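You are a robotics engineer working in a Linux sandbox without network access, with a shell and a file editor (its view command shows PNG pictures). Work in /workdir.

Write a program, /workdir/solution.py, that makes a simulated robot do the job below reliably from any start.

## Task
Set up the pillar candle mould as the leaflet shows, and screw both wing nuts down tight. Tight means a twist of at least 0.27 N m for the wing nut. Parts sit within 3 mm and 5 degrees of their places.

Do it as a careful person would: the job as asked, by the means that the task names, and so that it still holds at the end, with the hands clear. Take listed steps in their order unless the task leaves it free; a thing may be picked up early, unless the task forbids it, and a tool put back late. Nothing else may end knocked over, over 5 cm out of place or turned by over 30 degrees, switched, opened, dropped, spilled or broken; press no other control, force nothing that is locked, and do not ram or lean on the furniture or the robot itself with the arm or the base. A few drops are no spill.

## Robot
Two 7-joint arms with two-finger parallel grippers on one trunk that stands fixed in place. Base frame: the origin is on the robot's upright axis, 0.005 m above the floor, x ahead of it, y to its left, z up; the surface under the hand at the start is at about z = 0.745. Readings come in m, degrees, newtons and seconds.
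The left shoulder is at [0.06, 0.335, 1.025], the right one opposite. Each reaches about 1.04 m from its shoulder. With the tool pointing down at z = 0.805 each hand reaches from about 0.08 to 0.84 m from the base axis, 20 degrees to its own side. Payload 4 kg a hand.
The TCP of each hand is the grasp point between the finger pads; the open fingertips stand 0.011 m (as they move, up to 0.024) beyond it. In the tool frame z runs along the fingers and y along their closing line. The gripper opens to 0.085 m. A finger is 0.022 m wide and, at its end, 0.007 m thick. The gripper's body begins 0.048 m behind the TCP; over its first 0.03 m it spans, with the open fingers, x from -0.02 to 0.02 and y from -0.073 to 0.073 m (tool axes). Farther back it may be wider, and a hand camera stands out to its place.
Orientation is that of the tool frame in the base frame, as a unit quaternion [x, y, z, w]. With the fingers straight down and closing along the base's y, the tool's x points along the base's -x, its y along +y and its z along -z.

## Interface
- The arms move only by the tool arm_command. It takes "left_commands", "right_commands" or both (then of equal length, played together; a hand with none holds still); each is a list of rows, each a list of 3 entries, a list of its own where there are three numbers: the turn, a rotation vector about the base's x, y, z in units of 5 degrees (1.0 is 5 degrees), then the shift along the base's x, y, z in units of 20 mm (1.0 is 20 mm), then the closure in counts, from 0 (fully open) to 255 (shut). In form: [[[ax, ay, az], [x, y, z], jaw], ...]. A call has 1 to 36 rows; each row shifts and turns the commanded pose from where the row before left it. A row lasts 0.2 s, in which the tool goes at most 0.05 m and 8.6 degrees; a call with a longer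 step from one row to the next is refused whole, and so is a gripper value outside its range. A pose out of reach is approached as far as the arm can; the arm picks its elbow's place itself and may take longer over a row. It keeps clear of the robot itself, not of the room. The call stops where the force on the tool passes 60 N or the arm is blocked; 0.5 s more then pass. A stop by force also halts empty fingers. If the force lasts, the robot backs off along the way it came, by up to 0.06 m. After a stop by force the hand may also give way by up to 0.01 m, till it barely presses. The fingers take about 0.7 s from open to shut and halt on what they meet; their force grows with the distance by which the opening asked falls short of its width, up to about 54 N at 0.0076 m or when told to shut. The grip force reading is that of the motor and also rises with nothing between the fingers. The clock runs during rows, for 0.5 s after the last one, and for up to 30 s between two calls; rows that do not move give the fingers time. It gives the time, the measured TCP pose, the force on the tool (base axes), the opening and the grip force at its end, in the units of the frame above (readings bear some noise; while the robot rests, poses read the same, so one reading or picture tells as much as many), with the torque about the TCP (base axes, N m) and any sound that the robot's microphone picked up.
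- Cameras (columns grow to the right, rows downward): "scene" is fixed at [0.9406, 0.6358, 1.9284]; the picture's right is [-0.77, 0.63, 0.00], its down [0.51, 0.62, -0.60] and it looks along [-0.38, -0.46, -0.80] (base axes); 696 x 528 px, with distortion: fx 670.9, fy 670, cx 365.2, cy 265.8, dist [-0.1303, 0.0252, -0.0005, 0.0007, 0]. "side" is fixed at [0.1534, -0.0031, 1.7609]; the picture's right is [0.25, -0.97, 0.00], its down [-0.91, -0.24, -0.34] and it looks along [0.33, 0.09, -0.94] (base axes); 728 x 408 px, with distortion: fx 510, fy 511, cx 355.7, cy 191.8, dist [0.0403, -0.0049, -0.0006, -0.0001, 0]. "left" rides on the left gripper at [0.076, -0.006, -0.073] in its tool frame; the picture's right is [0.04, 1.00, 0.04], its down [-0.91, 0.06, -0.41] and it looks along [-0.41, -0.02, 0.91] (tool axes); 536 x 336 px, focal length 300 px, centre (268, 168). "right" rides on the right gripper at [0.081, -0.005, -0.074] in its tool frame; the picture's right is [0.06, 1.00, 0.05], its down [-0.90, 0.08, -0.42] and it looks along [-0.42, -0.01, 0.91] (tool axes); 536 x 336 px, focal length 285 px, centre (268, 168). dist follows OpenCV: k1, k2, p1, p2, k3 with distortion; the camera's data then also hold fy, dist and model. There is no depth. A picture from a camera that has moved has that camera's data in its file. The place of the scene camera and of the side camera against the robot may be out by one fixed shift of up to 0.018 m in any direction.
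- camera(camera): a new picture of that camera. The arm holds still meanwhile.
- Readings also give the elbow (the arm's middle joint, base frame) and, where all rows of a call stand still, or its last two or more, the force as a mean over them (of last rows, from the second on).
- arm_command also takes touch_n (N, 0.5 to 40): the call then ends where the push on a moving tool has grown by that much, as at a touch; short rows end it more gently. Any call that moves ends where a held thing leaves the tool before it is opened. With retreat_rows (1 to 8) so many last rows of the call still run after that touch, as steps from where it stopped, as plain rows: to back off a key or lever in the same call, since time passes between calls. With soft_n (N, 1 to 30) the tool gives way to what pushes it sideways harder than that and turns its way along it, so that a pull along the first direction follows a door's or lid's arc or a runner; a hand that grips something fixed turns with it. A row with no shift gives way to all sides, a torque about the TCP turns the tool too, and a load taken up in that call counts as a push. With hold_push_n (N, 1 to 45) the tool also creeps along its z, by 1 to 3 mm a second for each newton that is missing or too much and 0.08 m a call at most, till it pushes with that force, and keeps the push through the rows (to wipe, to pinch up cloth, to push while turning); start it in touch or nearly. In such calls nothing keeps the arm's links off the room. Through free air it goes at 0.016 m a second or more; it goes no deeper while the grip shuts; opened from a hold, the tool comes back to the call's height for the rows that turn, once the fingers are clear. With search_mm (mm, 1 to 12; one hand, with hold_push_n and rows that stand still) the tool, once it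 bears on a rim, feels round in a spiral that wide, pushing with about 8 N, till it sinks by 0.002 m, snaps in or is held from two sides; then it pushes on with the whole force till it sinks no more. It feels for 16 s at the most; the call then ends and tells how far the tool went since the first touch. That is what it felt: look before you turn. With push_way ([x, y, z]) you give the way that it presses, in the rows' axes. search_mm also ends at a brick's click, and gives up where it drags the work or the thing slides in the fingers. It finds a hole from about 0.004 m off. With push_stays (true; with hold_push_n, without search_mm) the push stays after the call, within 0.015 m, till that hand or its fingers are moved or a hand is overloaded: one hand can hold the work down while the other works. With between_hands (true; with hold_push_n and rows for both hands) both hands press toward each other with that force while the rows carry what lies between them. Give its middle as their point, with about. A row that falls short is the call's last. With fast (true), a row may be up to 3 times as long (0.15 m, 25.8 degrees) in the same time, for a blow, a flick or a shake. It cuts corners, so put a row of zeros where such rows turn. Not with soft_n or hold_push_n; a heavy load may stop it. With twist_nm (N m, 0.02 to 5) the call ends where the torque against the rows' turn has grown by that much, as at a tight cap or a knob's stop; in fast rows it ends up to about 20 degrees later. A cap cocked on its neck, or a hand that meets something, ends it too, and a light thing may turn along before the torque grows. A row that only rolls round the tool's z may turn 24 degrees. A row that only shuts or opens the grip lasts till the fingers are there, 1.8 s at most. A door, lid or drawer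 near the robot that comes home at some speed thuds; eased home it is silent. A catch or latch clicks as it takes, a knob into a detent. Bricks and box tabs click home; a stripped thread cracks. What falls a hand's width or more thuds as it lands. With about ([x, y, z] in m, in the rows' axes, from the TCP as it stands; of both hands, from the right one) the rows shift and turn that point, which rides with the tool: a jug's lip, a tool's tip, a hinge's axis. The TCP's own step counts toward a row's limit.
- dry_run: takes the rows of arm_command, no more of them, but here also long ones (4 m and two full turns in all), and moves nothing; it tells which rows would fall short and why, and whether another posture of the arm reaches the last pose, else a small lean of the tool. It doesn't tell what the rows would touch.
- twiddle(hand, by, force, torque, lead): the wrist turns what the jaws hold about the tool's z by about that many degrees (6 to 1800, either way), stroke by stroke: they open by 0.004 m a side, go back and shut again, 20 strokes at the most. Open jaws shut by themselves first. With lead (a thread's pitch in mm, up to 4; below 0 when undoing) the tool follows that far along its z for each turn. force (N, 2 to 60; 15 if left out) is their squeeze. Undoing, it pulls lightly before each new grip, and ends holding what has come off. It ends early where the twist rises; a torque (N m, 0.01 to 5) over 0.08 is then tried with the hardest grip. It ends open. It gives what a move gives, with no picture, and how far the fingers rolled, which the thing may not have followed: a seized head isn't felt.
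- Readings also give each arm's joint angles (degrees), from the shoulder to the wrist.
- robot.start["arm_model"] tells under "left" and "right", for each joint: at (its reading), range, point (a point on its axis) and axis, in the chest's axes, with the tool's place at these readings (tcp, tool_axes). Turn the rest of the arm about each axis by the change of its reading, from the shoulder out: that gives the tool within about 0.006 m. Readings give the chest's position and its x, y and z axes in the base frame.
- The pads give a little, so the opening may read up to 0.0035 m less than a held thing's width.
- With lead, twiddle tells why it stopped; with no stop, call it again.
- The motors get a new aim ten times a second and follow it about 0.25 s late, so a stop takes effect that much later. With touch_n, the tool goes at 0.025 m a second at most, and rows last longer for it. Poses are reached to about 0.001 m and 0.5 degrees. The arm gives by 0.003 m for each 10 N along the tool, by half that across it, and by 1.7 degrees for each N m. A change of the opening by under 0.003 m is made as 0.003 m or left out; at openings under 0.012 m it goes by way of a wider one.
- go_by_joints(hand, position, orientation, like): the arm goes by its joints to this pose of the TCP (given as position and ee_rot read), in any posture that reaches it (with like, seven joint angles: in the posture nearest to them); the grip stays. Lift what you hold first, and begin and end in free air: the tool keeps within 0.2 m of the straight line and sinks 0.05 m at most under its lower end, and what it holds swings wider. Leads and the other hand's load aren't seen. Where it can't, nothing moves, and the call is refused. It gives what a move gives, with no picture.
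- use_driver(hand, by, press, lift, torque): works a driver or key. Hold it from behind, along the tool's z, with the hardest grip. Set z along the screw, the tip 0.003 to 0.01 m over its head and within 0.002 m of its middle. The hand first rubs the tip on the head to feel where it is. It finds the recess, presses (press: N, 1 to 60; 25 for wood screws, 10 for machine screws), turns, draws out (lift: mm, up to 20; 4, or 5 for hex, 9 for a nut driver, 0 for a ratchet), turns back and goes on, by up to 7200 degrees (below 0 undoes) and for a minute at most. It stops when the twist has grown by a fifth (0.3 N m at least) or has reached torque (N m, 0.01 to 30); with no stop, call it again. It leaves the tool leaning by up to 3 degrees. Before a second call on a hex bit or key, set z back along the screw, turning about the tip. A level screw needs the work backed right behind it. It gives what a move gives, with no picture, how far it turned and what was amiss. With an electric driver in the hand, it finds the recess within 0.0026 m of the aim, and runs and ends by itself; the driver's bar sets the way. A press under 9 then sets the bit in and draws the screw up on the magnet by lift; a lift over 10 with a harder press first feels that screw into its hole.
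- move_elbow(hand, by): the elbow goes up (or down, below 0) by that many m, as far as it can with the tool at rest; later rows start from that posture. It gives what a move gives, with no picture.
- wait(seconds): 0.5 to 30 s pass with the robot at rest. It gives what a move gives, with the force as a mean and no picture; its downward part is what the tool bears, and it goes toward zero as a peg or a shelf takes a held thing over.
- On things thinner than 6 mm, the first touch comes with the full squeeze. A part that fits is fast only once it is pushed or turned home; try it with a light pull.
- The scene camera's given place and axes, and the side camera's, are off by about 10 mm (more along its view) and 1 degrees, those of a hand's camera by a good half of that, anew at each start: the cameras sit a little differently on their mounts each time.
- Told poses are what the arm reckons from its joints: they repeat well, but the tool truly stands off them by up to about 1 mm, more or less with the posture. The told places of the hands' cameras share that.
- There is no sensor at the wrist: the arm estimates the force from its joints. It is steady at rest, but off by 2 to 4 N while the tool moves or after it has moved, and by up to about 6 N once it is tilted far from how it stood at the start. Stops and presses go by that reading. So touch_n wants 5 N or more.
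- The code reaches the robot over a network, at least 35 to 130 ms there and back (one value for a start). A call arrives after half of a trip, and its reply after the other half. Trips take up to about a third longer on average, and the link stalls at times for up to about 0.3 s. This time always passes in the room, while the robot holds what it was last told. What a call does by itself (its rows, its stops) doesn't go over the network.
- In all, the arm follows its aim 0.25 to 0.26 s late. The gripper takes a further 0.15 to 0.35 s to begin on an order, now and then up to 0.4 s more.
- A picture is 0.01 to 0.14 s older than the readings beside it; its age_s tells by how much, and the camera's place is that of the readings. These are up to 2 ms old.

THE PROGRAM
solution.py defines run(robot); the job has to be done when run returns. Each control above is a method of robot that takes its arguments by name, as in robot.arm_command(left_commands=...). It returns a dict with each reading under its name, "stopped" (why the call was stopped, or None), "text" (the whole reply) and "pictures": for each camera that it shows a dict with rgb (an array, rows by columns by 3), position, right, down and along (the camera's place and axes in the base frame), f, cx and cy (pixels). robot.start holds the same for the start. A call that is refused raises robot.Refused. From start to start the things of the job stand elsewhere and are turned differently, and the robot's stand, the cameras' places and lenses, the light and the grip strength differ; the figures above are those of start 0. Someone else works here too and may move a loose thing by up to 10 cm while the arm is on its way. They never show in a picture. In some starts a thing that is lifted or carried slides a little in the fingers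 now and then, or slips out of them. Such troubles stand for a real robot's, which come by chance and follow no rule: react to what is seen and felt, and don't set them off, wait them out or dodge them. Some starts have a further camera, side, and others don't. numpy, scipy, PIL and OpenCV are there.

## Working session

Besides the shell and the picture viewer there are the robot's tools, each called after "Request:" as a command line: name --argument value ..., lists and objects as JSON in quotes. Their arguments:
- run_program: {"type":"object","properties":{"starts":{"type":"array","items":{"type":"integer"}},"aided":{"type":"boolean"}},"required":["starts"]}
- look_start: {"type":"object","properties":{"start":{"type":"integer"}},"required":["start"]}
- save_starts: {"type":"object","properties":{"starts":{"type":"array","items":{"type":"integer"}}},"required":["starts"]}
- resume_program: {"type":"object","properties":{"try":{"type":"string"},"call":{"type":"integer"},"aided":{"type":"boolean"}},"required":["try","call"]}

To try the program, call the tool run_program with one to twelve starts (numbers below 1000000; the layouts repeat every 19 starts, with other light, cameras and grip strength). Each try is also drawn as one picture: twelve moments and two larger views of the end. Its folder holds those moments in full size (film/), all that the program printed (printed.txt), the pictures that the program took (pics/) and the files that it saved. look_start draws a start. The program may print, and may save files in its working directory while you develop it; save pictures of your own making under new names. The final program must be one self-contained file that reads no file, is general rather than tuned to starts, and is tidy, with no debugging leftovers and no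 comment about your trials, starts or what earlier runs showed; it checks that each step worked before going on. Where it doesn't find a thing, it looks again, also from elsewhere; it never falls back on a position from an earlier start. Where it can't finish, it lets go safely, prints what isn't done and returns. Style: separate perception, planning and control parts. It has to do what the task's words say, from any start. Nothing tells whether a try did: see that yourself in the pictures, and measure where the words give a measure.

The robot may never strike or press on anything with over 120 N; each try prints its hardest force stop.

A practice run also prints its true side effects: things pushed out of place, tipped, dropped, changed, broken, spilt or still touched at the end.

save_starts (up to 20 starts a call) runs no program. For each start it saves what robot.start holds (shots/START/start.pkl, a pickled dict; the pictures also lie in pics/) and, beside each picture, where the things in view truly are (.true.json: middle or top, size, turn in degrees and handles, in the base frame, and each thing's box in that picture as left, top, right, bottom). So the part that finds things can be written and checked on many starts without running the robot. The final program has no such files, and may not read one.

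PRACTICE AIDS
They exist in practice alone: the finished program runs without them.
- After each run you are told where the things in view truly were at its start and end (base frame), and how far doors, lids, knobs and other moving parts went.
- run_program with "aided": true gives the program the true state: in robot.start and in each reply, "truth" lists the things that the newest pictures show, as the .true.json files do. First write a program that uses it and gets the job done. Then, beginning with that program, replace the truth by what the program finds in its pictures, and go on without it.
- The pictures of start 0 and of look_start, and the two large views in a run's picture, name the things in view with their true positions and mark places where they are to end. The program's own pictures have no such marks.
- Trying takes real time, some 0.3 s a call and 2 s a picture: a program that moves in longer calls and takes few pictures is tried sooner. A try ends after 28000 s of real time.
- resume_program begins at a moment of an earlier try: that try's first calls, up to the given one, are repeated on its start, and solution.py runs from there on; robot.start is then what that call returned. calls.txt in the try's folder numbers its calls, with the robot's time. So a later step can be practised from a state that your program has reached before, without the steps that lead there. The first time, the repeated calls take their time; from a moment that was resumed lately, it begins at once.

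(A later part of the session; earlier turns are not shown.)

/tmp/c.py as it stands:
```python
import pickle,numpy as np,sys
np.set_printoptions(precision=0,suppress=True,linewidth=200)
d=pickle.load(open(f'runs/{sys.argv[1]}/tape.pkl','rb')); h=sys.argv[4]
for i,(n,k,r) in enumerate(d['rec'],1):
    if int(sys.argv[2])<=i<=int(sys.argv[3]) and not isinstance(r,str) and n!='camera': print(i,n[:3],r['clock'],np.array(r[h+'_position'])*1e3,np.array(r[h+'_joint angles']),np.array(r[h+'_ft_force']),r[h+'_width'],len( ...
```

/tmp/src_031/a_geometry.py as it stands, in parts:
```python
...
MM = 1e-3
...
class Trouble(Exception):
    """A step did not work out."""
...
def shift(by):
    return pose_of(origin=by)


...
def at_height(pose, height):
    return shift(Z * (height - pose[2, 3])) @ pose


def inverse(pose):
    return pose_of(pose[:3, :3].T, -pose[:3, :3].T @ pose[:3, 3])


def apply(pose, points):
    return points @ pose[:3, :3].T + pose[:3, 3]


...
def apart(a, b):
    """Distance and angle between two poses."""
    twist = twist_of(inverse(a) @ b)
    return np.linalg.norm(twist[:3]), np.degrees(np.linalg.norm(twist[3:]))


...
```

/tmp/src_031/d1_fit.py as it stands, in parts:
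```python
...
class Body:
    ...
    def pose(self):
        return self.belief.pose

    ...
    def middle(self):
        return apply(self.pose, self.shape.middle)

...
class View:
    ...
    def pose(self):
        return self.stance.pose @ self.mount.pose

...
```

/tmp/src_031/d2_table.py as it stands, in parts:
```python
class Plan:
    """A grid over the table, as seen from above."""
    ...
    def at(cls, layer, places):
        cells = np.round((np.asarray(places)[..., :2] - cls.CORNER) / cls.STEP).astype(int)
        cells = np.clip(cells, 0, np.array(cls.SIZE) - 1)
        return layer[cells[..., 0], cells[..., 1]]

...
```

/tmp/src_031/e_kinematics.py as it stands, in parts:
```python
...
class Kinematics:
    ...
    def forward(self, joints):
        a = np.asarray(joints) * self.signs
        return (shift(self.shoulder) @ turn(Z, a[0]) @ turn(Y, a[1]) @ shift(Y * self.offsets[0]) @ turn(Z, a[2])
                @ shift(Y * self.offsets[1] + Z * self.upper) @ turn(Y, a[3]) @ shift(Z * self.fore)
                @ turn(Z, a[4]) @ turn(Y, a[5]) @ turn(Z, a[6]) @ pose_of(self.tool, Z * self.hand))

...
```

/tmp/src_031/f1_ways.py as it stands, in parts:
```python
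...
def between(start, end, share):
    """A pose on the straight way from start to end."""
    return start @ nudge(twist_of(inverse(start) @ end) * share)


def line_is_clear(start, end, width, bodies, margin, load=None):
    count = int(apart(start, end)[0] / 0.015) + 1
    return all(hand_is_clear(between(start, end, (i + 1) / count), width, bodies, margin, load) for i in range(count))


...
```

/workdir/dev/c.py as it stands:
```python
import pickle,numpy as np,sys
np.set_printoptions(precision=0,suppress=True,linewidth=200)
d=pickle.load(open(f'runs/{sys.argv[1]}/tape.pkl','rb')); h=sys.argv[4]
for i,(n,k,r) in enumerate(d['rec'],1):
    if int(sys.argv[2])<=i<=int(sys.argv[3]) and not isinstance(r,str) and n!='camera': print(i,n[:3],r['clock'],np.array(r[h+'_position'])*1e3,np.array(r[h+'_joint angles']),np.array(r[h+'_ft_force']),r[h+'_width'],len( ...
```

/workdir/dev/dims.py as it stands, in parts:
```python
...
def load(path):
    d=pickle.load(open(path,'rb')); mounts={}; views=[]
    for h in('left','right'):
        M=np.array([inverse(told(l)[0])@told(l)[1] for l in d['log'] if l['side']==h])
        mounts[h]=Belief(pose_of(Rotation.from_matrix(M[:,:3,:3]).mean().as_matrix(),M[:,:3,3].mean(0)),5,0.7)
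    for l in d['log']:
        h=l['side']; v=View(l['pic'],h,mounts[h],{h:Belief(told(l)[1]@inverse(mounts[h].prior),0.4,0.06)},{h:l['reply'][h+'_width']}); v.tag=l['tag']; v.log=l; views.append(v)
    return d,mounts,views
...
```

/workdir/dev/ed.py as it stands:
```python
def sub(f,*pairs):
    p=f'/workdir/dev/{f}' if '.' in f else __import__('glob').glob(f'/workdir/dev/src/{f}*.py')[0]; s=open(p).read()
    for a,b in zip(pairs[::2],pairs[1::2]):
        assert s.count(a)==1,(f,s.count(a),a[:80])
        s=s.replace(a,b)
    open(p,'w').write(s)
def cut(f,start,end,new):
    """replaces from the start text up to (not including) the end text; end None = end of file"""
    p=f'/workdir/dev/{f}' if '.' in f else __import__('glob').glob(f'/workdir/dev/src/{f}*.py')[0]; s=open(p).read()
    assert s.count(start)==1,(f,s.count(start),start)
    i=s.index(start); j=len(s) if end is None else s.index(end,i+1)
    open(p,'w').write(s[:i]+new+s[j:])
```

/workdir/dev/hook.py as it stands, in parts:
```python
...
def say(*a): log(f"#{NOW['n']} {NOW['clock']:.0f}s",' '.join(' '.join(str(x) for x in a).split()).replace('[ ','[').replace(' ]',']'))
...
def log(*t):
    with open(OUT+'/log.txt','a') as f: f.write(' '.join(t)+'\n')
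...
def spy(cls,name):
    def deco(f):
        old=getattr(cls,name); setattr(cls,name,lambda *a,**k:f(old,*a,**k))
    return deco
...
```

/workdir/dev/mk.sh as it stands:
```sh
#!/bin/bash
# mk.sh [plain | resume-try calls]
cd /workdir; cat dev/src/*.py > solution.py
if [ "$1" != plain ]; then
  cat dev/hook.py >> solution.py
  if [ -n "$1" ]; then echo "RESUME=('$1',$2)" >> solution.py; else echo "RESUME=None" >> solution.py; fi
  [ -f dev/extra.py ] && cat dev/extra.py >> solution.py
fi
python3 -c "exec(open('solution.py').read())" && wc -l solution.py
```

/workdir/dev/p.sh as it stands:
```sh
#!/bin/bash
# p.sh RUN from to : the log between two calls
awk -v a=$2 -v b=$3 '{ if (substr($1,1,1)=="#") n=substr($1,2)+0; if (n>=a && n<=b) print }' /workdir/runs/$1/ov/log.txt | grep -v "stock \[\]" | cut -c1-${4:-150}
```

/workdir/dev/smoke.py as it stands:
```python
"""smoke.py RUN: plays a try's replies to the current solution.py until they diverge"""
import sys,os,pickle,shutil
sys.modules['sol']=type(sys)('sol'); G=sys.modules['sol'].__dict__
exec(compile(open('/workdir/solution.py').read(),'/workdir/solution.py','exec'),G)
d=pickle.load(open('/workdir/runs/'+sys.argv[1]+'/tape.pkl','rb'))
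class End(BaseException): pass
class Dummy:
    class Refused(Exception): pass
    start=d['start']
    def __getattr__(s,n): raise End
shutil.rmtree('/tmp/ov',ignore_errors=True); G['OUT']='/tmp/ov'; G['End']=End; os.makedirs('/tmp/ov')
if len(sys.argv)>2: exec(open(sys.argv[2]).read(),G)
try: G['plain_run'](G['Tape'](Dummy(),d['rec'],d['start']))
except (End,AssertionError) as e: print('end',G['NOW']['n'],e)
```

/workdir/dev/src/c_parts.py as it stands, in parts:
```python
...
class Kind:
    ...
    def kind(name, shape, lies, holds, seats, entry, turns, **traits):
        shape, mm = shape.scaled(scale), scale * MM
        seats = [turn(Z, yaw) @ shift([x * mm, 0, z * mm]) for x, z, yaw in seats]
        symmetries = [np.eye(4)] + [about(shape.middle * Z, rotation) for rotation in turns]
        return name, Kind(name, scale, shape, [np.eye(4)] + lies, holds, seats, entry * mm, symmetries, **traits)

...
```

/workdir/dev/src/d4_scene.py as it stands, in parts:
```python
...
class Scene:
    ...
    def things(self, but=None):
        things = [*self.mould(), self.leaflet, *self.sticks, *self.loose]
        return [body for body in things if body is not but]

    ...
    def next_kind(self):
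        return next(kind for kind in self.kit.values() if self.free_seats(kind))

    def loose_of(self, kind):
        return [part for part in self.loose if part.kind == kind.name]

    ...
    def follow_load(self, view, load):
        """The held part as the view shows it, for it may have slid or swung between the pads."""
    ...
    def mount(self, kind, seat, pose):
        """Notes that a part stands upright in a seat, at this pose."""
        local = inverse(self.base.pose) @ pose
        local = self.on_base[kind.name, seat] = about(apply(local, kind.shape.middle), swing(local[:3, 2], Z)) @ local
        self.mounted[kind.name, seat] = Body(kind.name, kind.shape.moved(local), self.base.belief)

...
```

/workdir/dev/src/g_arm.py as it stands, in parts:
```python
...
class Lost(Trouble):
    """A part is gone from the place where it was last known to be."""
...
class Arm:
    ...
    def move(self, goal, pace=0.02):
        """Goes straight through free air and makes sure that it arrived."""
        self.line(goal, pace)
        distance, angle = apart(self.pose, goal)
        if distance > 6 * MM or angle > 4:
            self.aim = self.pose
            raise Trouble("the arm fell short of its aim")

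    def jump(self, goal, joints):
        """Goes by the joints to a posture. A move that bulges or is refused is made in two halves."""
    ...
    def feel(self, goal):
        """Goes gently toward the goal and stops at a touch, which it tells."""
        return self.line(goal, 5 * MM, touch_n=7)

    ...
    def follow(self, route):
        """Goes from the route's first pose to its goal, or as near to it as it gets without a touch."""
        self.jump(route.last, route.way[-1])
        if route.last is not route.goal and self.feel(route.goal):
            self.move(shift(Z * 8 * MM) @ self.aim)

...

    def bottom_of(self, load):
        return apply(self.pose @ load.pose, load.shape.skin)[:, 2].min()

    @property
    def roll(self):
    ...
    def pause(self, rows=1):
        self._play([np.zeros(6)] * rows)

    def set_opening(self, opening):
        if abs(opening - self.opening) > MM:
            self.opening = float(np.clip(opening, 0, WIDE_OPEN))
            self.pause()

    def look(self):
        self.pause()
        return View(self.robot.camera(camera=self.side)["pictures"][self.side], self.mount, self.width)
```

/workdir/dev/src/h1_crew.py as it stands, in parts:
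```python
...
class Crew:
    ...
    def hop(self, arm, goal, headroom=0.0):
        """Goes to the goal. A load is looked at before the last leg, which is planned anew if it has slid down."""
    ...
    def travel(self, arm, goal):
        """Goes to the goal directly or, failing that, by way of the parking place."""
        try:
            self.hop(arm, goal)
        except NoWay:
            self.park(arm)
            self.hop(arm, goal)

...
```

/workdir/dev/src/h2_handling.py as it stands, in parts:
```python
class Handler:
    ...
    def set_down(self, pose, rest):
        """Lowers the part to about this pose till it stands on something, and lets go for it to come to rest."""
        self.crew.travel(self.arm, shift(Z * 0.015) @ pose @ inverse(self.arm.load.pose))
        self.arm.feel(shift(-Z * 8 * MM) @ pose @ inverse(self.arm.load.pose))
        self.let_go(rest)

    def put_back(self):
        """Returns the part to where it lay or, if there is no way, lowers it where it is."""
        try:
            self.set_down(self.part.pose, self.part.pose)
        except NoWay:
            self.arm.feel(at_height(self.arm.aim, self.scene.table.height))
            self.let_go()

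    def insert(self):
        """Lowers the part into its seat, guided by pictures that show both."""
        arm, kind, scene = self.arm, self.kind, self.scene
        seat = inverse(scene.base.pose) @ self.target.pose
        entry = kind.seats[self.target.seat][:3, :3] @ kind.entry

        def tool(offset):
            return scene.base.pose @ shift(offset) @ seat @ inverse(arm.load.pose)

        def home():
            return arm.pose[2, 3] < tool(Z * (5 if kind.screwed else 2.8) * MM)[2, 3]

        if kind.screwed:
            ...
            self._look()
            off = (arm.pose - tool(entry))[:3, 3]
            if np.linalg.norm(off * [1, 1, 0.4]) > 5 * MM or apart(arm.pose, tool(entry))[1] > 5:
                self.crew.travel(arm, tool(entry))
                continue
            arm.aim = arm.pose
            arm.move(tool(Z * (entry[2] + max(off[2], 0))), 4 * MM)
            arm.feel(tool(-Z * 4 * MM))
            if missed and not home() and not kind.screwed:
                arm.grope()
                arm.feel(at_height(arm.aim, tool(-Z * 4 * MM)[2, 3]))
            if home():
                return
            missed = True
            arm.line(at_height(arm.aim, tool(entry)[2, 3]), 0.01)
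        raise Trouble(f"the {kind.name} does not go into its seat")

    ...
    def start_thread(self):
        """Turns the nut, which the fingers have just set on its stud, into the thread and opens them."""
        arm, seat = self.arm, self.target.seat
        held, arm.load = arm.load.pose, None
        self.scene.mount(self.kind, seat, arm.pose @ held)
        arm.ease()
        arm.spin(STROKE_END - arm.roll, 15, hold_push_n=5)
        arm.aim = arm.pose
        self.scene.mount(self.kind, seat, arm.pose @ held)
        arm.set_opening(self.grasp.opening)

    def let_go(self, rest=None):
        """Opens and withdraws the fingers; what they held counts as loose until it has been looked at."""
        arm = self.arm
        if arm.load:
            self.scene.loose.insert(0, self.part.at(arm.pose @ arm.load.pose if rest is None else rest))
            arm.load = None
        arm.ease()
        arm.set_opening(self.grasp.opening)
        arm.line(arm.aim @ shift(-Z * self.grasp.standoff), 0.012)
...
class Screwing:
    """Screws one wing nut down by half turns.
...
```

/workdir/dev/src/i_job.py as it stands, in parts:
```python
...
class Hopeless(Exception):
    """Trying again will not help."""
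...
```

```bash
cd /workdir/dev; cat > /tmp/e.py <<'EOF'
from ed import *
sub('h2','''        self.arm.feel(shift(-Z * 0.025) @ self.arm.aim)
''','''        self.arm.feel(shift(-Z * 8 * MM) @ pose @ inverse(self.arm.load.pose))
''')
EOF
PYTHONPATH=. python3 /tmp/e.py; grep -n "def hop" -A18 src/h1_crew.py; cat > nopin.py <<'EOF'
ARMED=[False]
@spy(Job,'take_stock')
def _(old,s):
    old(s); sc=s.scene; k=sc.kit['pin']; sc.loose.remove(sc.loose_of(k)[0]); sc.mount(k,0,sc.base.pose@k.seats[0])
    NOW['late']=int(sc.base.middle[1]*1000)%2
@spy(Scene,'review')
def _(old,s,views):
    ARMED[0]|=('band',0) in s.mounted or not NOW['late']
    if ARMED[0]: old(s,views)
@spy(Job,'advance')
def _(old,s):
    if s.scene.next_kind().screwed: raise Hopeless('test ends')
    old(s)
EOF
cp nopin.py extra.py; cd ..; dev/mk.sh; OMP_NUM_THREADS=1 timeout 500 python3 dev/smoke.py 031_start89 2>&1 | tail -3; tail -3 /tmp/ov/log.txt
```

```text
52:    def hop(self, arm, goal, headroom=0.0):
53-        """Goes to the goal. A load is looked at before the last leg, which is planned anew if it has slid down."""
54-        self.use(arm)
55-        routes = find_routes(arm, goal, self.obstacles(arm, headroom), self.scene.table)
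56-        if not routes:
57-            raise NoWay("there is no clear way")
58-        for route in routes:
59-            arm.climb(route)
60-            if arm.load and route is routes[-1]:
61-                seen = self.scene.follow_load(arm.look(), arm.load)
62-                if arm.bottom_of(seen) < arm.bottom_of(arm.load) - 4 * MM:
63-                    goal, arm.load = goal @ shift(arm.load.middle - seen.middle), seen
64-                    self.hop(arm, goal, headroom)
65-                    return
66-            arm.follow(route)
67-
68-    def travel(self, arm, goal):
69-        """Goes to the goal directly or, failing that, by way of the parking place."""
70-        try:
2463 solution.py
#59 Setback: the arm fell short of its aim.
end 61 tape diverges at 61: go_by_joints camera
#52 88s stock ['band [392. -379.4] t3', 'bar [586.9 -368.8] t0', 'half [483. 238.5] t0', 'half [391.2 105.6] t177', 'pin [530.4 95.7] t0', 'nut [380.5 -285.1] t104', 'nut [483.4 -525.6] t110']
#58 125s relocate half 0.54 2 moved [-0.9 0.5 -0.5] err [0.1 1. 0.5] t0/0
Setback: the arm fell short of its aim.
```

Request:
run_program --starts '[88,89,94,96]' --aided true

```text
start 88: the program ran to its end; ended at 825 s after 501 calls; force stops 0; side effects: none; picture: runs/033_start88/film.png
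truly, at the start (base frame, m): mould base middle [0.581, -0.038, 0.82], turned 15.0 degrees; wick pin middle [0.659, 0.268, 0.825], turned 163.0 degrees; mould half middle [0.563, 0.327, 0.816], turned -63.0 degrees; mould half middle [0.531, 0.268, 0.816], turned 14.0 degrees; clamp band middle [0.558, -0.218, 0.78], turned 127.0 degrees; top bar middle [0.633, -0.332, 0.779], turned -40.0 degrees; wing nut middle [0.437, -0.416, 0.775], turned -11.0 degrees; wing nut middle [0.459, -0.218, 0.776], turned -17.0 degrees; mould clamp board middle [0.567, -0.323, 0.768], turned -98.0 degrees; mould half board middle [0.654, 0.272, 0.764], turned -98.0 degrees
truly, at the end (base frame, m): mould base middle [0.581, -0.038, 0.82], turned 15.0 degrees; wick pin middle [0.581, -0.037, 0.821], turned 131.0 degrees; mould half middle [0.593, -0.034, 0.817], turned 15.0 degrees; mould half middle [0.568, -0.041, 0.817], turned -165.0 degrees; clamp band middle [0.58, -0.037, 0.822], turned 15.0 degrees; top bar middle [0.58, -0.037, 0.868], turned 15.0 degrees; wing nut middle [0.437, -0.416, 0.775], turned -11.0 degrees; wing nut middle [0.459, -0.218, 0.776], turned -17.0 degrees
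#177 Setback: the pin is not where it was thought to be.
#497 Giving up: test ends.
#501 Not done: placing a nut, placing a nut, tightening a nut, tightening a nut.

start 89: the program ran to its end; ended at 764 s after 485 calls; force stops 0; side effects: none; picture: runs/033_start89/film.png
truly, at the start (base frame, m): mould base middle [0.524, -0.129, 0.821], turned -99.0 degrees; wick pin middle [0.53, 0.095, 0.826], turned 24.0 degrees; mould half middle [0.482, 0.238, 0.817], turned 143.0 degrees; mould half middle [0.391, 0.107, 0.817], turned -132.0 degrees; clamp band middle [0.391, -0.379, 0.78], turned -65.0 degrees; top bar middle [0.587, -0.368, 0.782], turned -86.0 degrees; wing nut middle [0.381, -0.285, 0.776], turned 63.0 degrees; wing nut middle [0.484, -0.525, 0.765], turned 173.0 degrees; mould clamp board middle [0.507, -0.374, 0.768], turned -86.0 degrees; mould half board middle [0.514, 0.143, 0.764], turned -97.0 degrees; mould leaflet middle [0.795, -0.123, 0.891], turned -94.0 degrees
truly, at the end (base frame, m): mould base middle [0.524, -0.129, 0.821], turned -99.0 degrees; wick pin middle [0.524, -0.129, 0.823], turned 22.0 degrees; mould half middle [0.526, -0.116, 0.818], turned 81.0 degrees; mould half middle [0.522, -0.142, 0.818], turned -99.0 degrees; clamp band middle [0.524, -0.129, 0.824], turned -99.0 degrees; top bar middle [0.524, -0.129, 0.871], turned -99.0 degrees; wing nut middle [0.381, -0.285, 0.776], turned 63.0 degrees; wing nut middle [0.484, -0.525, 0.765], turned 173.0 degrees; black bag middle [0.257, 0.709, 0.957], its own corners [[0.116, 0.52, 0.957], [0.378, 0.507, 0.96], [0.398, 0.906, 0.957], [0.135, 0.919, 0.957]], 100% lying open
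#182 Setback: the pin is not where it was thought to be.
#482 Giving up: test ends.
#485 Not done: placing a nut, placing a nut, tightening a nut, tightening a nut.

start 94: the program ran to its end; ended at 1018 s after 645 calls; force stops 0; side effects: none; picture: runs/033_start94/film.png
truly, at the start (base frame, m): mould base middle [0.525, -0.014, 0.81], turned 53.0 degrees; wick pin middle [0.403, 0.179, 0.816], turned -38.0 degrees; mould half middle [0.438, 0.329, 0.807], turned 116.0 degrees; mould half middle [0.565, 0.189, 0.807], turned -168.0 degrees; clamp band middle [0.445, -0.448, 0.767], turned -23.0 degrees; top bar middle [0.645, -0.313, 0.774], turned -91.0 degrees; wing nut middle [0.52, -0.444, 0.757], turned -85.0 degrees; wing nut middle [0.549, -0.333, 0.766], turned -171.0 degrees; mould clamp board middle [0.559, -0.311, 0.759], turned -91.0 degrees; mould leaflet middle [0.815, -0.025, 0.881], turned -84.0 degrees; mould half board middle [0.5, 0.29, 0.754], turned -92.0 degrees
truly, at the end (base frame, m): mould base middle [0.523, -0.016, 0.81], turned 42.0 degrees; wick pin middle [0.523, -0.016, 0.812], turned -70.0 degrees; mould half middle [0.533, -0.008, 0.807], turned 42.0 degrees; mould half middle [0.514, -0.025, 0.807], turned -138.0 degrees; clamp band middle [0.524, -0.016, 0.813], turned 43.0 degrees; top bar middle [0.523, -0.016, 0.859], turned -137.0 degrees; wing nut middle [0.52, -0.444, 0.757], turned -85.0 degrees; wing nut middle [0.549, -0.333, 0.766], turned -171.0 degrees
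#72 Setback: the part left the fingers.
#135 Setback: the fingers did not get the half.
#265 Setback: the pin is not where it was thought to be.
#436 Setback: the pin does not go into its seat.
#640 Giving up: test ends.
#645 Not done: placing a nut, placing a nut, tightening a nut, tightening a nut.

start 96: the program ran to its end; ended at 704 s after 426 calls; force stops 0; side effects: none; picture: runs/033_start96/film.png
truly, at the start (base frame, m): mould base middle [0.517, -0.042, 0.814], turned -172.0 degrees; wick pin middle [0.644, 0.299, 0.818], turned 12.0 degrees; mould half middle [0.42, 0.143, 0.81], turned 108.0 degrees; mould half middle [0.646, 0.2, 0.81], turned 118.0 degrees; clamp band middle [0.376, -0.263, 0.773], turned -147.0 degrees; top bar middle [0.575, -0.351, 0.775], turned -85.0 degrees; wing nut middle [0.501, -0.445, 0.768], turned 140.0 degrees; wing nut middle [0.441, -0.384, 0.768], turned -98.0 degrees; mould clamp board middle [0.49, -0.358, 0.76], turned -85.0 degrees; mould half board middle [0.551, 0.225, 0.756], turned -107.0 degrees; mould leaflet middle [0.782, -0.105, 0.883], turned -96.0 degrees
truly, at the end (base frame, m): mould base middle [0.517, -0.042, 0.814], turned -172.0 degrees; wick pin middle [0.516, -0.042, 0.816], turned -27.0 degrees; mould half middle [0.503, -0.044, 0.811], turned -172.0 degrees; mould half middle [0.53, -0.04, 0.811], turned 8.0 degrees; clamp band middle [0.517, -0.042, 0.817], turned -172.0 degrees; top bar middle [0.516, -0.042, 0.865], turned -172.0 degrees; wing nut middle [0.501, -0.445, 0.768], turned 140.0 degrees; wing nut middle [0.441, -0.384, 0.768], turned -98.0 degrees
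#141 Setback: the pin is not where it was thought to be.
#424 Giving up: test ends.
#426 Not done: placing a nut, placing a nut, tightening a nut, tightening a nut.
```

```bash
cd /workdir; rm dev/extra.py; dev/p.sh 033_start94 60 480 | grep -v "confirm True" | cut -c1-170
```

```text
#63 128s pick w47.2 [-0.1 0.1 0.6]
#68 137s load half 0.85 [-0.6 -0.2 20.7] [0.1 -0.2 -0.] err [0.4 -0.5 1.4] t0/0
#71 140s load half 0.79 [0. -0. 0.] [0.1 0.1 -0.] err [0.6 -0.1 1.2] t0/0
#72 142s !! stopped:stopped (left hand): the held thing left the tool; the commanded pose is now the measured one heard:thud
Setback: the part left the fingers.
#81 153s stock ['half [518.9 132.6] t90']
#87 163s relocate half 0.73 2 moved [0.1 -0.4 0.4] err [-0.2 0.1 0.8] t0/0
#87 163s plan left w47.0 lean 0>0 seat 0 to [525.3 -13.6 760.7] t0 0s
#94 172s pick w47.2 [-0.3 -0.2 -0.]
#99 181s load half 0.85 [0.2 0.1 -0.1] [-0.2 0.1 -0.1] err [0.1 -0.1 0.8] t0/0
#103 189s load half 0.87 [0.2 0. -0.1] [-0.1 0.1 -0.1] err [-0.4 -0.5 0.7] t0/0
#103 189s mould True 0.81 [0.2 -0.2 -0.2] 0.0 err [0.4 0.1 0.4]
#105 192s feel True [-1. -0.4 5.1] f [0.7 0.5 -2.1]
#117 206s seat True half 0.80 [0.1 -0.4 0.4] err [-0.4 -0.1 0.9] t0/0 mould True 0.88 [-0. 0.3 0.1] 0.1 err [0.1 0.2 0.4] pin 0.00
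A half is in its seat.
#125 216s relocate half 0.71 2 moved [0.2 0.6 -0.8] err [0. 0.2 0.5] t91/90
#125 216s plan left w20.7 lean 31>60 seat None to [491.4 247.4 760.8] t0 2s
#135 234s pick w85.0 [41.5 -0.1 -130.8]
Setback: the fingers did not get the half.
#147 248s relocate half 0.68 2 moved [-0.1 0.5 -0.3] err [-0.5 0.2 0.8] t90/90
#147 248s plan right w20.7 lean 23>68 seat None to [491.4 247.4 760.8] t0 1s
#158 271s pick w20.7 [-0.3 0.1 -0.9]
#163 278s load half 0.71 [0.3 0.1 -0.1] [-0.1 0. 0.] err [0.3 0.8 0.1] t49/49
#165 285s feel True [0.7 0.1 2.] f [-2.7 -1.3 -5.2]
#167 287s feel True [0.2 0.4 25.1] f [-2.2 -1.2 -4.8]
#180 308s relocate half 0.69 2 moved [3.5 -6. 0.2] err [0.5 -0. 1.] t0/0
#180 308s plan left w47.0 lean 0>0 seat 1 to [524.8 -13.9 760.9] t0 0s
#187 320s pick w47.2 [-0.1 0.2 0.9]
#192 328s load half 0.84 [-0.1 -0. -0.2] [-0.1 0. -0.2] err [0.1 0.1 1.1] t0/0
#196 338s load half 0.80 [-0.1 -0.1 -0.2] [-0.1 0.1 -0.1] err [-0.1 0.3 0.7] t0/0
#196 338s mould True 0.76 [-0.1 -0.3 -0.2] 0.0 err [0.2 0. 0.5]
#198 341s feel True [-0.2 0.5 4.7] f [-1.2 0.8 -1.3]
#210 355s seat True half 0.89 [-0.2 0.2 0.3] err [0.2 0.3 1.1] t0/0 mould True 0.87 [-0.1 0. 0.3] -0.1 err [0.1 -0. 0.8] pin 0.01 half 0.84
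A half is in its seat.
#218 368s relocate band 0.67 2 moved [-5.6 -16. -16.6] err [0.7 0.2 -0.6] t14/14
#218 368s plan right w53.8 lean 14>0 seat 0 to [525.1 -14. 803.] t0 1s
#225 378s pick w53.4 [0.5 -0. -0.9]
#230 386s load band 0.74 [-0.6 -0. 5.2] [0.1 1.1 0.] err [0.1 0.5 -1.] t1/2
#233 388s load band 0.76 [0.1 -0.1 -0.] [0.1 0.1 0.1] err [-0.1 0.1 0.3] t2/2
#237 392s load band 0.77 [-0. -0. -0.] [-0. 0.3 -0.] err [0.6 0.2 0.] t2/2
#237 392s mould True 0.76 [0.9 -0.2 -0.7] 0.0 err [0.7 0.6 0.1]
#239 397s feel False [-0.6 -0.4 4.5] f [-0.9 -1.7 5.7]
#252 411s seat True band 0.83 [0.2 -0.3 0.4] err [1. 0.2 0.3] t0/0 mould True 0.76 [-0.3 -0.2 0.2] -0.0 err [0.7 0.3 0.2] pin 0.01 half 0.65 half 0.63
A band is in its seat.
#260 422s seat False pin 0.14 [-6.4 4.8 1.3] err [114.9 -194.6 -3.] t3/0 mould True 0.76 [0.2 0.3 -0.4] 0.1 err [0.6 0.6 -0.2] half 0.79 half 0.75 ban
#260 422s relocate pin 0.25 2 moved [-25.2 -40.3 4.2] err [97.4 -233. 0.4] t0/0
#265 435s seat False pin 0.05 [0.4 0.8 0.7] err [122.1 -191.7 -3.4] t1/0 mould True 0.72 [-0.2 0. 0.1] 0.0 err [0.5 0.5 -0.] half 0.70 half 0.73 band 
#265 435s relocate pin 0.19 3 moved [-5.6 -0.1 25.9] err [117. -192.8 22.1] t11/0
Setback: the pin is not where it was thought to be.
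#272 446s stock ['pin [403.2 178.1] t0']
#280 458s relocate pin 0.87 2 moved [-0.3 0.6 0.4] err [-0.1 -0.2 1.1] t0/0
#288 467s relocate band 0.77 2 moved [-0.3 -0.3 0.2] err [0.3 0. 0.6] t0/0
#288 467s plan right w53.8 lean 0>0 seat None to [620. -90. 749.3] t0 1s
#298 486s pick w53.4 [0.2 0. -0.1]
#301 489s load band 0.74 [-0.2 -0. -0.1] [-0. -0.4 0.1] err [0.3 0.5 -0.6] t0/0
#304 497s feel True [0.4 0.6 7.4] f [0.6 -2. -0.9]
#316 514s relocate pin 0.87 2 moved [0.1 -0.1 -0.1] err [-0. -0.3 1.] t0/0
#324 523s relocate half 0.89 2 moved [0.3 -0.4 0.] err [-0.4 0. 1.] t0/0
#324 523s plan right w47.0 lean 0>0 seat None to [451.9 96.6 749.3] t0 0s
#333 540s pick w47.2 [0.2 -0.5 1.]
#337 544s load half 0.85 [0.6 0.1 -0.3] [-0.2 -0.2 -0.1] err [0.8 0.6 0.1] t0/0
#339 548s feel True [0.3 0.4 8.5] f [-0.5 -1.4 -2.7]
#351 564s relocate pin 0.87 2 moved [-0.1 0.4 -0.2] err [-0.1 0.1 0.9] t0/0
#359 572s relocate half 0.82 2 moved [0.2 0.5 -0.3] err [-0.4 -0.1 0.6] t0/0
#359 572s plan right w47.0 lean 7>7 seat None to [486.1 241.4 760.8] t0 0s
#368 588s pick w47.2 [1. -0.5 -0.]
#372 595s load half 0.68 [-0.6 -0.1 -0.1] [-0. -0. 0.] err [0.2 0.1 -0.1] t0/0
#374 598s feel True [0.2 0.1 7.9] f [-0.6 -0.9 -2.]
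#387 617s relocate pin 0.87 2 moved [0. 0. -0.] err [-0.1 0.1 0.8] t0/0
#387 617s plan left w3.8 lean 0>0 seat 0 to [525.2 -14. 756.7] t0 0s
#396 630s pick w3.5 [-0.2 0.1 0.4]
#401 636s load pin 0.90 [-0.1 -0.3 -0.] [-0.2 -0.1 0.] err [0.4 0.3 0.7] t0/0
#405 640s load pin 0.87 [1. -0. 0.2] [0.1 0.7 -0.] err [0.1 -0.4 3.7] t1/0
#405 640s mould True 0.86 [0.2 -0.3 0.4] 0.0 err [0.5 -0. 0.7]
#407 642s feel True [0. -0.6 7.7] f [1.1 1. 1.6]
#410 644s load pin 0.88 [-0.4 -0.1 0.1] [-0. 0.4 0.] err [0. 0.3 3.8] t1/1
#410 644s mould True 0.87 [-0.1 0.2 -0.] -0.0 err [0.2 -0. 0.7]
#412 647s feel True [0.2 -0.6 7.8] f [0.6 0.5 1.1]
#413 664s GROPE ['the left tool went since the first touch: [0.0003, 0.0001, 0.0002]']
#414 665s feel True [-0.3 -0.4 7.9] f [-0.7 1.9 1.2]
#417 667s load pin 0.88 [0.1 -0. 0.1] [-0. 0.2 0.] err [-0.1 0.2 3.4] t1/1
#417 667s mould True 0.87 [-2.2 0.4 0.] -1.3 err [-0.4 -0.6 0.7]
#419 670s feel True [-0.4 0.5 10.4] f [0.4 0.3 1.2]
#420 687s GROPE ['the left tool went since the first touch: [0.0001, 0.0007, -0.0031]']
#421 688s feel True [-0.3 0.1 7.3] f [-0.8 1.4 1.7]
#424 690s load pin 0.88 [-0.4 0.1 0.1] [0.1 0.1 -0.] err [-0.5 -0.4 3.9] t1/1
#424 690s mould True 0.85 [-1.3 0. 0.] -5.7 err [-0.2 -0.5 0.7]
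#427 692s load pin 0.89 [-0.4 -0.2 0.1] [-0.2 0.3 0.] err [-0.4 0.8 3.5] t2/1
#431 695s load pin 0.89 [-0.1 -0.1 0.1] [-0.1 0.1 0.] err [-0.8 -0.4 3.] t0/1
#431 695s mould True 0.87 [-0.2 0.1 -0.] -0.0 err [-0.5 -0.6 0.7]
#433 698s feel True [0.7 -0.2 7.4] f [-1. 2.4 1.]
#434 715s GROPE ['the left tool went since the first touch: [0.0002, 0.0004, -0.0001]']
#435 716s feel True [0.1 0.6 7.3] f [0.5 -0.4 0.3]
Setback: the pin does not go into its seat.
#440 721s load pin 0.88 [-0.2 -0.2 0.1] [-0.2 0.3 0.] err [0.1 0.5 3.] t1/1
#442 725s feel True [-0.3 0.3 10.8] f [-0.2 1.7 2.]
#458 742s relocate pin 0.88 2 moved [-0.9 1. -0.] err [0. -0.2 0.7] t0/0
#458 742s plan right w3.8 lean 0>0 seat 0 to [522.8 -16.3 757.] t0 0s
#468 759s pick w3.5 [-0.2 0.2 -0.3]
#473 766s load pin 0.86 [0.1 0.1 -0.1] [0.2 -0.2 0.] err [0. -0.2 0.7] t0/0
#477 772s load pin 0.83 [1.3 0.1 -0.1] [0.1 -1.3 0.] err [1.3 1.5 -0.2] t1/0
#477 772s mould True 0.79 [0.4 -0.1 -0.5] -0.1 err [0.2 -0.1 0.1]
#479 775s feel True [-0.1 0.2 5.3] f [-0.7 -1.5 1.3]
```

```bash
cd /workdir; python3 dev/c.py 033_start94 158 170 right | cut -c1-330; python3 dev/c.py 033_start94 129 135 left | cut -c1-330; grep -h "feel True" runs/03[013]_*/ov/log.txt runs/026_*/ov/log.txt | awk '{gsub(/[\[\]]/," "); print int($7+0.5)}' | sort -n | uniq -c | tr '\n' ';'; grep -H " touch " runs/03[013]_*/ov/log.txt | cut -c6-120
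```

```text
158 arm 271.0 [492. 147. 806.] [ 50.  57. -18.  68.  44.  60.  77.] [ 2. -2.  0.] 0.0207 1 [0. 0. 0.] 
159 arm 273.2 [492. 146. 886.] [ 49.  51. -20.  64.  41.  69.  82.] [ 0. -2. -4.] 0.0207 7 [ 0.  0. 80.] 
160 go_ 276.4 [479. 185. 886.] [ 28.  44. -30.  88.  22.  24.  51.] [-2. -2. -4.] 0.0207 0 [479. 185. 885.] 
161 arm 277.1 [479. 185. 891.] [ 28.  43. -30.  88.  22.  25.  51.] [-2. -1. -6.] 0.0207 1 [0. 0. 6.] 
162 arm 277.9 [479. 185. 891.] [ 28.  43. -30.  88.  22.  25.  51.] [-2. -1. -6.] 0.0207 1 [0. 0. 0.] 
164 go_ 282.6 [466. 224. 891.] [ 38.  49. -16. 115.   7. -48.  10.] [-2. -1. -7.] 0.0207 0 [466. 223. 892.] 
165 arm 285.0 [466. 224. 854.] [ 39.  54. -15. 114.   8. -53.  11.] [-3. -1. -5.] 0.0207 8 [  0.   0. -40.] stopped in row 8 (right hand):
166 arm 285.8 [466. 224. 861.] [ 39.  53. -15. 114.   8. -52.  11.] [-2. -1. -6.] 0.0207 1 [0. 0. 8.] 
167 arm 287.2 [466. 224. 854.] [ 39.  54. -15. 114.   8. -53.  11.] [-2. -1. -5.] 0.0207 7 [  0.   0. -33.] stopped in row 4 (right hand):
168 arm 288.4 [466. 224. 854.] [ 39.  54. -15. 114.   8. -53.  11.] [-3. -2. -3.] 0.0312 1 [0. 0. 0.] 
169 arm 289.6 [450. 197. 868.] [ 37.  51. -15. 120.   9. -56.  11.] [-2. -2. -5.] 0.0308 3 [-16. -27.  13.] 
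170 arm 290.7 [450. 196. 940.] [ 36.  40. -17. 120.   8. -45.   9.] [-2. -2. -3.] 0.0312 3 [ 0.  0. 73.] 
129 arm 226.2 [474. 152. 836.] [ 10.  29. -20. 134. -45. -18.  42.] [1. 1. 2.] 0.0308 1 [0. 0. 0.] 
131 arm 227.1 [473. 151. 837.] [ 11.  28. -18. 133. -46. -16.  43.] [1. 0. 0.] 0.0308 1 [-0. -1.  1.] 
132 arm 228.8 [481. 149. 824.] [ 11.  31. -19. 132. -44. -18.  42.] [-1. -0.  3.] 0.0308 8 [ 17.  -6. -32.] stopped in row 6 (left hand): 
133 arm 230.3 [462. 154. 855.] [ 15.  24. -14. 134. -49. -12.  46.] [-0.  2.  0.] 0.0308 4 [-17.   6.  32.] 
134 arm 232.2 [462. 155. 939.] [ 68.  13.  51. 129. -37.  16.  33.] [ 2.  1. -1.] 0.0308 3 [ 0.  0. 84.] 
135 arm 234.2 [462. 155. 939.] [ 68.  13.  51. 129. -37.  16.  33.] [ 2.  2. -1.] 0.085 1 [0. 0. 0.] 
      3 2;     16 3;    105 4;    158 5;     44 6;     16 7;     11 8;      4 9;      1 10;      2 11;      1 12;      1 15;      1 25;      1 30;      1 111;033_start96/ov/log.txt:#308 506s touch follow [-0.1 -0.3 -0.3]
```

```bash
cd /workdir/dev; cat > /tmp/e.py <<'EOF'
from ed import *
cut('h1','''            if arm.load and route is routes[-1]:''','''    def travel(''','''            load = arm.load
            if load and route is routes[-1] and self._load_has_slid(arm):
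                self.hop(arm, goal @ shift(load.middle - arm.load.middle), headroom)
                return
            arm.follow(route)

    def _load_has_slid(self, arm):
        seen = self.scene.follow_load(arm.look(), arm.load)
        before, now = (apply(arm.pose @ load.pose, load.shape.skin)[:, 2].min() for load in (arm.load, seen))
        if before - now > 4 * MM:
            arm.load = seen
        if before - now > 12 * MM:
            raise Trouble(f"the {seen.kind} is sliding out of the fingers")
        return arm.load is seen

''')
sub('g_','''    def bottom_of(self, load):
        return apply(self.pose @ load.pose, load.shape.skin)[:, 2].min()

''','')
cut('h2','''    def put_back(self):''','''    def insert(''','''    def put_back(self):
        """Lowers the part where it is or, if things are in the way, returns it to where it lay."""
        arm = self.arm
        ground = at_height(arm.aim, self.scene.table.height)
        if not line_is_clear(arm.aim, ground, arm.width, self.scene.things(), 5 * MM, arm.load):
            with contextlib.suppress(NoWay):
                self.set_down(self.part.pose, self.part.pose)
                return
        arm.feel(at_height(arm.aim, ground[2, 3]))
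        self.let_go()

''')
sub('h2','''        def home():
            return arm.pose[2, 3] < tool(Z * (5 if kind.screwed else 2.8) * MM)[2, 3]
''','''        def within(depth):
            return arm.pose[2, 3] < tool(Z * depth * MM)[2, 3]
''','''if missed and not home() and not kind.screwed:''','''if missed and not within(2.8) and not kind.screwed:''',
'''            if home():
''','''            if within(5 if kind.screwed else 7 if missed else 2.8):
''')
EOF
PYTHONPATH=. python3 /tmp/e.py; sed -n 42,108p src/h2_handling.py; grep -n "class Table" -A60 src/d2_table.py
```

```text
        return True

    def set_down(self, pose, rest):
        """Lowers the part to about this pose till it stands on something, and lets go for it to come to rest."""
        self.crew.travel(self.arm, shift(Z * 0.015) @ pose @ inverse(self.arm.load.pose))
        self.arm.feel(shift(-Z * 8 * MM) @ pose @ inverse(self.arm.load.pose))
        self.let_go(rest)

    def put_back(self):
        """Lowers the part where it is or, if things are in the way, returns it to where it lay."""
        arm = self.arm
        ground = at_height(arm.aim, self.scene.table.height)
        if not line_is_clear(arm.aim, ground, arm.width, self.scene.things(), 5 * MM, arm.load):
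            with contextlib.suppress(NoWay):
                self.set_down(self.part.pose, self.part.pose)
                return
        arm.feel(at_height(arm.aim, ground[2, 3]))
        self.let_go()

    def insert(self):
        """Lowers the part into its seat, guided by pictures that show both."""
        arm, kind, scene = self.arm, self.kind, self.scene
        seat = inverse(scene.base.pose) @ self.target.pose
        entry = kind.seats[self.target.seat][:3, :3] @ kind.entry

        def tool(offset):
            return scene.base.pose @ shift(offset) @ seat @ inverse(arm.load.pose)

        def within(depth):
            return arm.pose[2, 3] < tool(Z * depth * MM)[2, 3]

        if kind.screwed:
            seat = seat @ turn(Z, arm.kinematics.roll_of(tool(entry)) + STROKE_END)
        self.crew.travel(arm, tool(entry))
        missed = False
        for _ in range(5):
            self._look()
            off = (arm.pose - tool(entry))[:3, 3]
            if np.linalg.norm(off * [1, 1, 0.4]) > 5 * MM or apart(arm.pose, tool(entry))[1] > 5:
                self.crew.travel(arm, tool(entry))
                continue
            arm.aim = arm.pose
            arm.move(tool(Z * (entry[2] + max(off[2], 0))), 4 * MM)
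            arm.feel(tool(-Z * 4 * MM))
            if missed and not within(2.8) and not kind.screwed:
                arm.grope()
                arm.feel(at_height(arm.aim, tool(-Z * 4 * MM)[2, 3]))
            if within(5 if kind.screwed else 7 if missed else 2.8):
                return
            missed = True
            arm.line(at_height(arm.aim, tool(entry)[2, 3]), 0.01)
        raise Trouble(f"the {kind.name} does not go into its seat")

    def _look(self):
        arm, scene = self.arm, self.scene
        view = arm.look()
        arm.load = scene.follow_load(view, arm.load)
        if not (scene.follow_mould([view], [arm.load])
                or scene.follow_mould(self.crew.look_over(scene.base.middle, 2, arms=[arm]), [arm.load])):
            raise Trouble("the mould is not where it was")

    def start_thread(self):
        """Turns the nut, which the fingers have just set on its stud, into the thread and opens them."""
        arm, seat = self.arm, self.target.seat
        held, arm.load = arm.load.pose, None
        self.scene.mount(self.kind, seat, arm.pose @ held)
        arm.ease()
104:class Table:
105-    """The table's top as a mask of the plan, with the two boards on it."""
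106-
107-    def __init__(self, views, height):
108-        bare = seen_as("table", views, height)
109-        cells = np.argwhere(largest_patch(bare, 0.004))[:, ::-1].astype(np.int32)
110-        if not len(cells):
111-            raise Trouble("the table is not to be seen")
112-        self.height, self.top = height, cv2.fillConvexPoly(np.zeros(Plan.SIZE, np.uint8), cv2.convexHull(cells), 1) > 0
113-        self.dark, self.wood = (find_board(material, views, height, self.top & ~bare) for material in ("dark", "wood"))
114-        self.boards = [board for board in (self.dark, self.wood) if board]
115-        self.slab = barrier("table", (-1, 2), (-2, 2), (0, height))
116-        self.raised, self.from_edge = Plan.footprint(self.boards), ndimage.distance_transform_edt(self.top) * Plan.STEP
117-        self.bare = cv2.morphologyEx(bare.astype(np.uint8), cv2.MORPH_CLOSE, disc(4)) > 0
118-        self.left_end = Plan.places(np.median([np.flatnonzero(row)[-1] for row in self.top[:300] if row.any()]))[1]
119-
120-    def ground(self, place):
121-        return self.height + BOARD * MM * Plan.at(self.raised, place)
122-
123-    def seen_in(self, view):
124-        """The pixels that show the top or what stands before it."""
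125-        return view.downward & (cv2.warpPerspective(self.top.astype(np.uint8), Plan.homography(view, self.height),
126-                                                    view.rgb.shape[1::-1]) > 0)
127-
128-
```

```bash
cd /workdir/dev; cat > /tmp/e.py <<'EOF'
from ed import *
cut('h2','''    def put_back(self):''','''    def insert(''','''    def put_back(self):
        """Lowers the part where it is or, if that is no safe place, returns it to where it lay."""
        arm, table = self.arm, self.scene.table
        skin = apply(arm.pose @ arm.load.pose, arm.load.shape.skin)
        ground = shift(Z * (table.height - skin[:, 2].min())) @ arm.pose
        if not (Plan.at(table.from_edge, skin).min() > 0.06
                and line_is_clear(arm.pose, ground, self.grasp.opening, self.scene.things(), 5 * MM, arm.load)):
            with contextlib.suppress(NoWay):
                self.set_down(self.part.pose, self.part.pose)
                return
        arm.feel(at_height(arm.aim, table.height))
        self.let_go()

''')
EOF
PYTHONPATH=. python3 /tmp/e.py; cat > chaos.py <<'EOF'
DROPPED={}; RNG=[]; LEFT=[9]
@spy(Handler,'pick')
def _(old,s,views):
    old(s,views); k=s.kind.name
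    if not RNG: RNG.append(np.random.default_rng(int(s.arm.robot.start['pictures']['left']['rgb'].sum())))
    LEFT[0]=RNG[0].uniform(.03,.33) if DROPPED.get(k,0)<(2 if k in('half','nut') else 1) else 9
def _drop(s):
    k=s.load.kind; DROPPED[k]=DROPPED.get(k,0)+1
    say('CHAOS',k,apply(s.pose@s.load.pose,s.load.shape.skin).min(0)/MM)
    s.load=None; s.set_opening(s.width+0.008); s.pause(3)
    raise Lost('test drop '+k,s.pose[:3,3])
@spy(Arm,'climb')
def _(old,s,route):
    d=apart(s.aim,route.first)[0]
    if s.load:
        if d>LEFT[0]: s.move(between(s.aim,route.first,LEFT[0]/d),0.012); _drop(s)
        LEFT[0]-=d
    old(s,route)
@spy(Arm,'follow')
def _(old,s,route):
    if s.load:
        P=np.array([s.aim[:3,3]]+[s.kinematics.forward(q)[:3,3] for q in route.way]); S=np.linalg.norm(np.diff(P,axis=0),axis=1).cumsum()
        if S[-1]>LEFT[0]:
            q=route.way[(S>LEFT[0]).argmax()]; s.jump(s.kinematics.forward(q),q); _drop(s)
        LEFT[0]-=S[-1]
        if route.last is not route.goal: LEFT[0]=9
    old(s,route)
Screwing.finish=lambda s:None
_print=print
def print(*a):
    t=' '.join(map(str,a))
    log(t) if 'test drop' in t or 'is tight' in t else _print(*a)
EOF
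cat > alarm.py <<'EOF'
ALARMED=set()
@spy(Crew,'_load_has_slid')
def _(old,s,arm):
    r=old(s,arm); key=arm.load.kind,len(s.scene.mounted)
    if key not in ALARMED: ALARMED.add(key); raise Trouble('test alarm')
    return r
Screwing.finish=lambda s:None
_print=print
def print(*a):
    t=' '.join(map(str,a))
    log(t) if 'test alarm' in t or 'is tight' in t else _print(*a)
EOF
cp alarm.py extra.py; cd ..; dev/mk.sh; grep -n "def at" -A8 dev/src/d2_table.py
```

```text
2470 solution.py
11:    def at(cls, layer, places):
12-        cells = np.round((np.asarray(places)[..., :2] - cls.CORNER) / cls.STEP).astype(int)
13-        cells = np.clip(cells, 0, np.array(cls.SIZE) - 1)
14-        return layer[cells[..., 0], cells[..., 1]]
15-
16-    @classmethod
17-    def homography(cls, view, height):
18-        """From a cell's column and row, on the level at this height, to the view's pixels."""
19-        return view.lens @ np.c_[Y * cls.STEP, X * cls.STEP, np.r_[cls.CORNER, height] - view.pose[:3, 3]]
```

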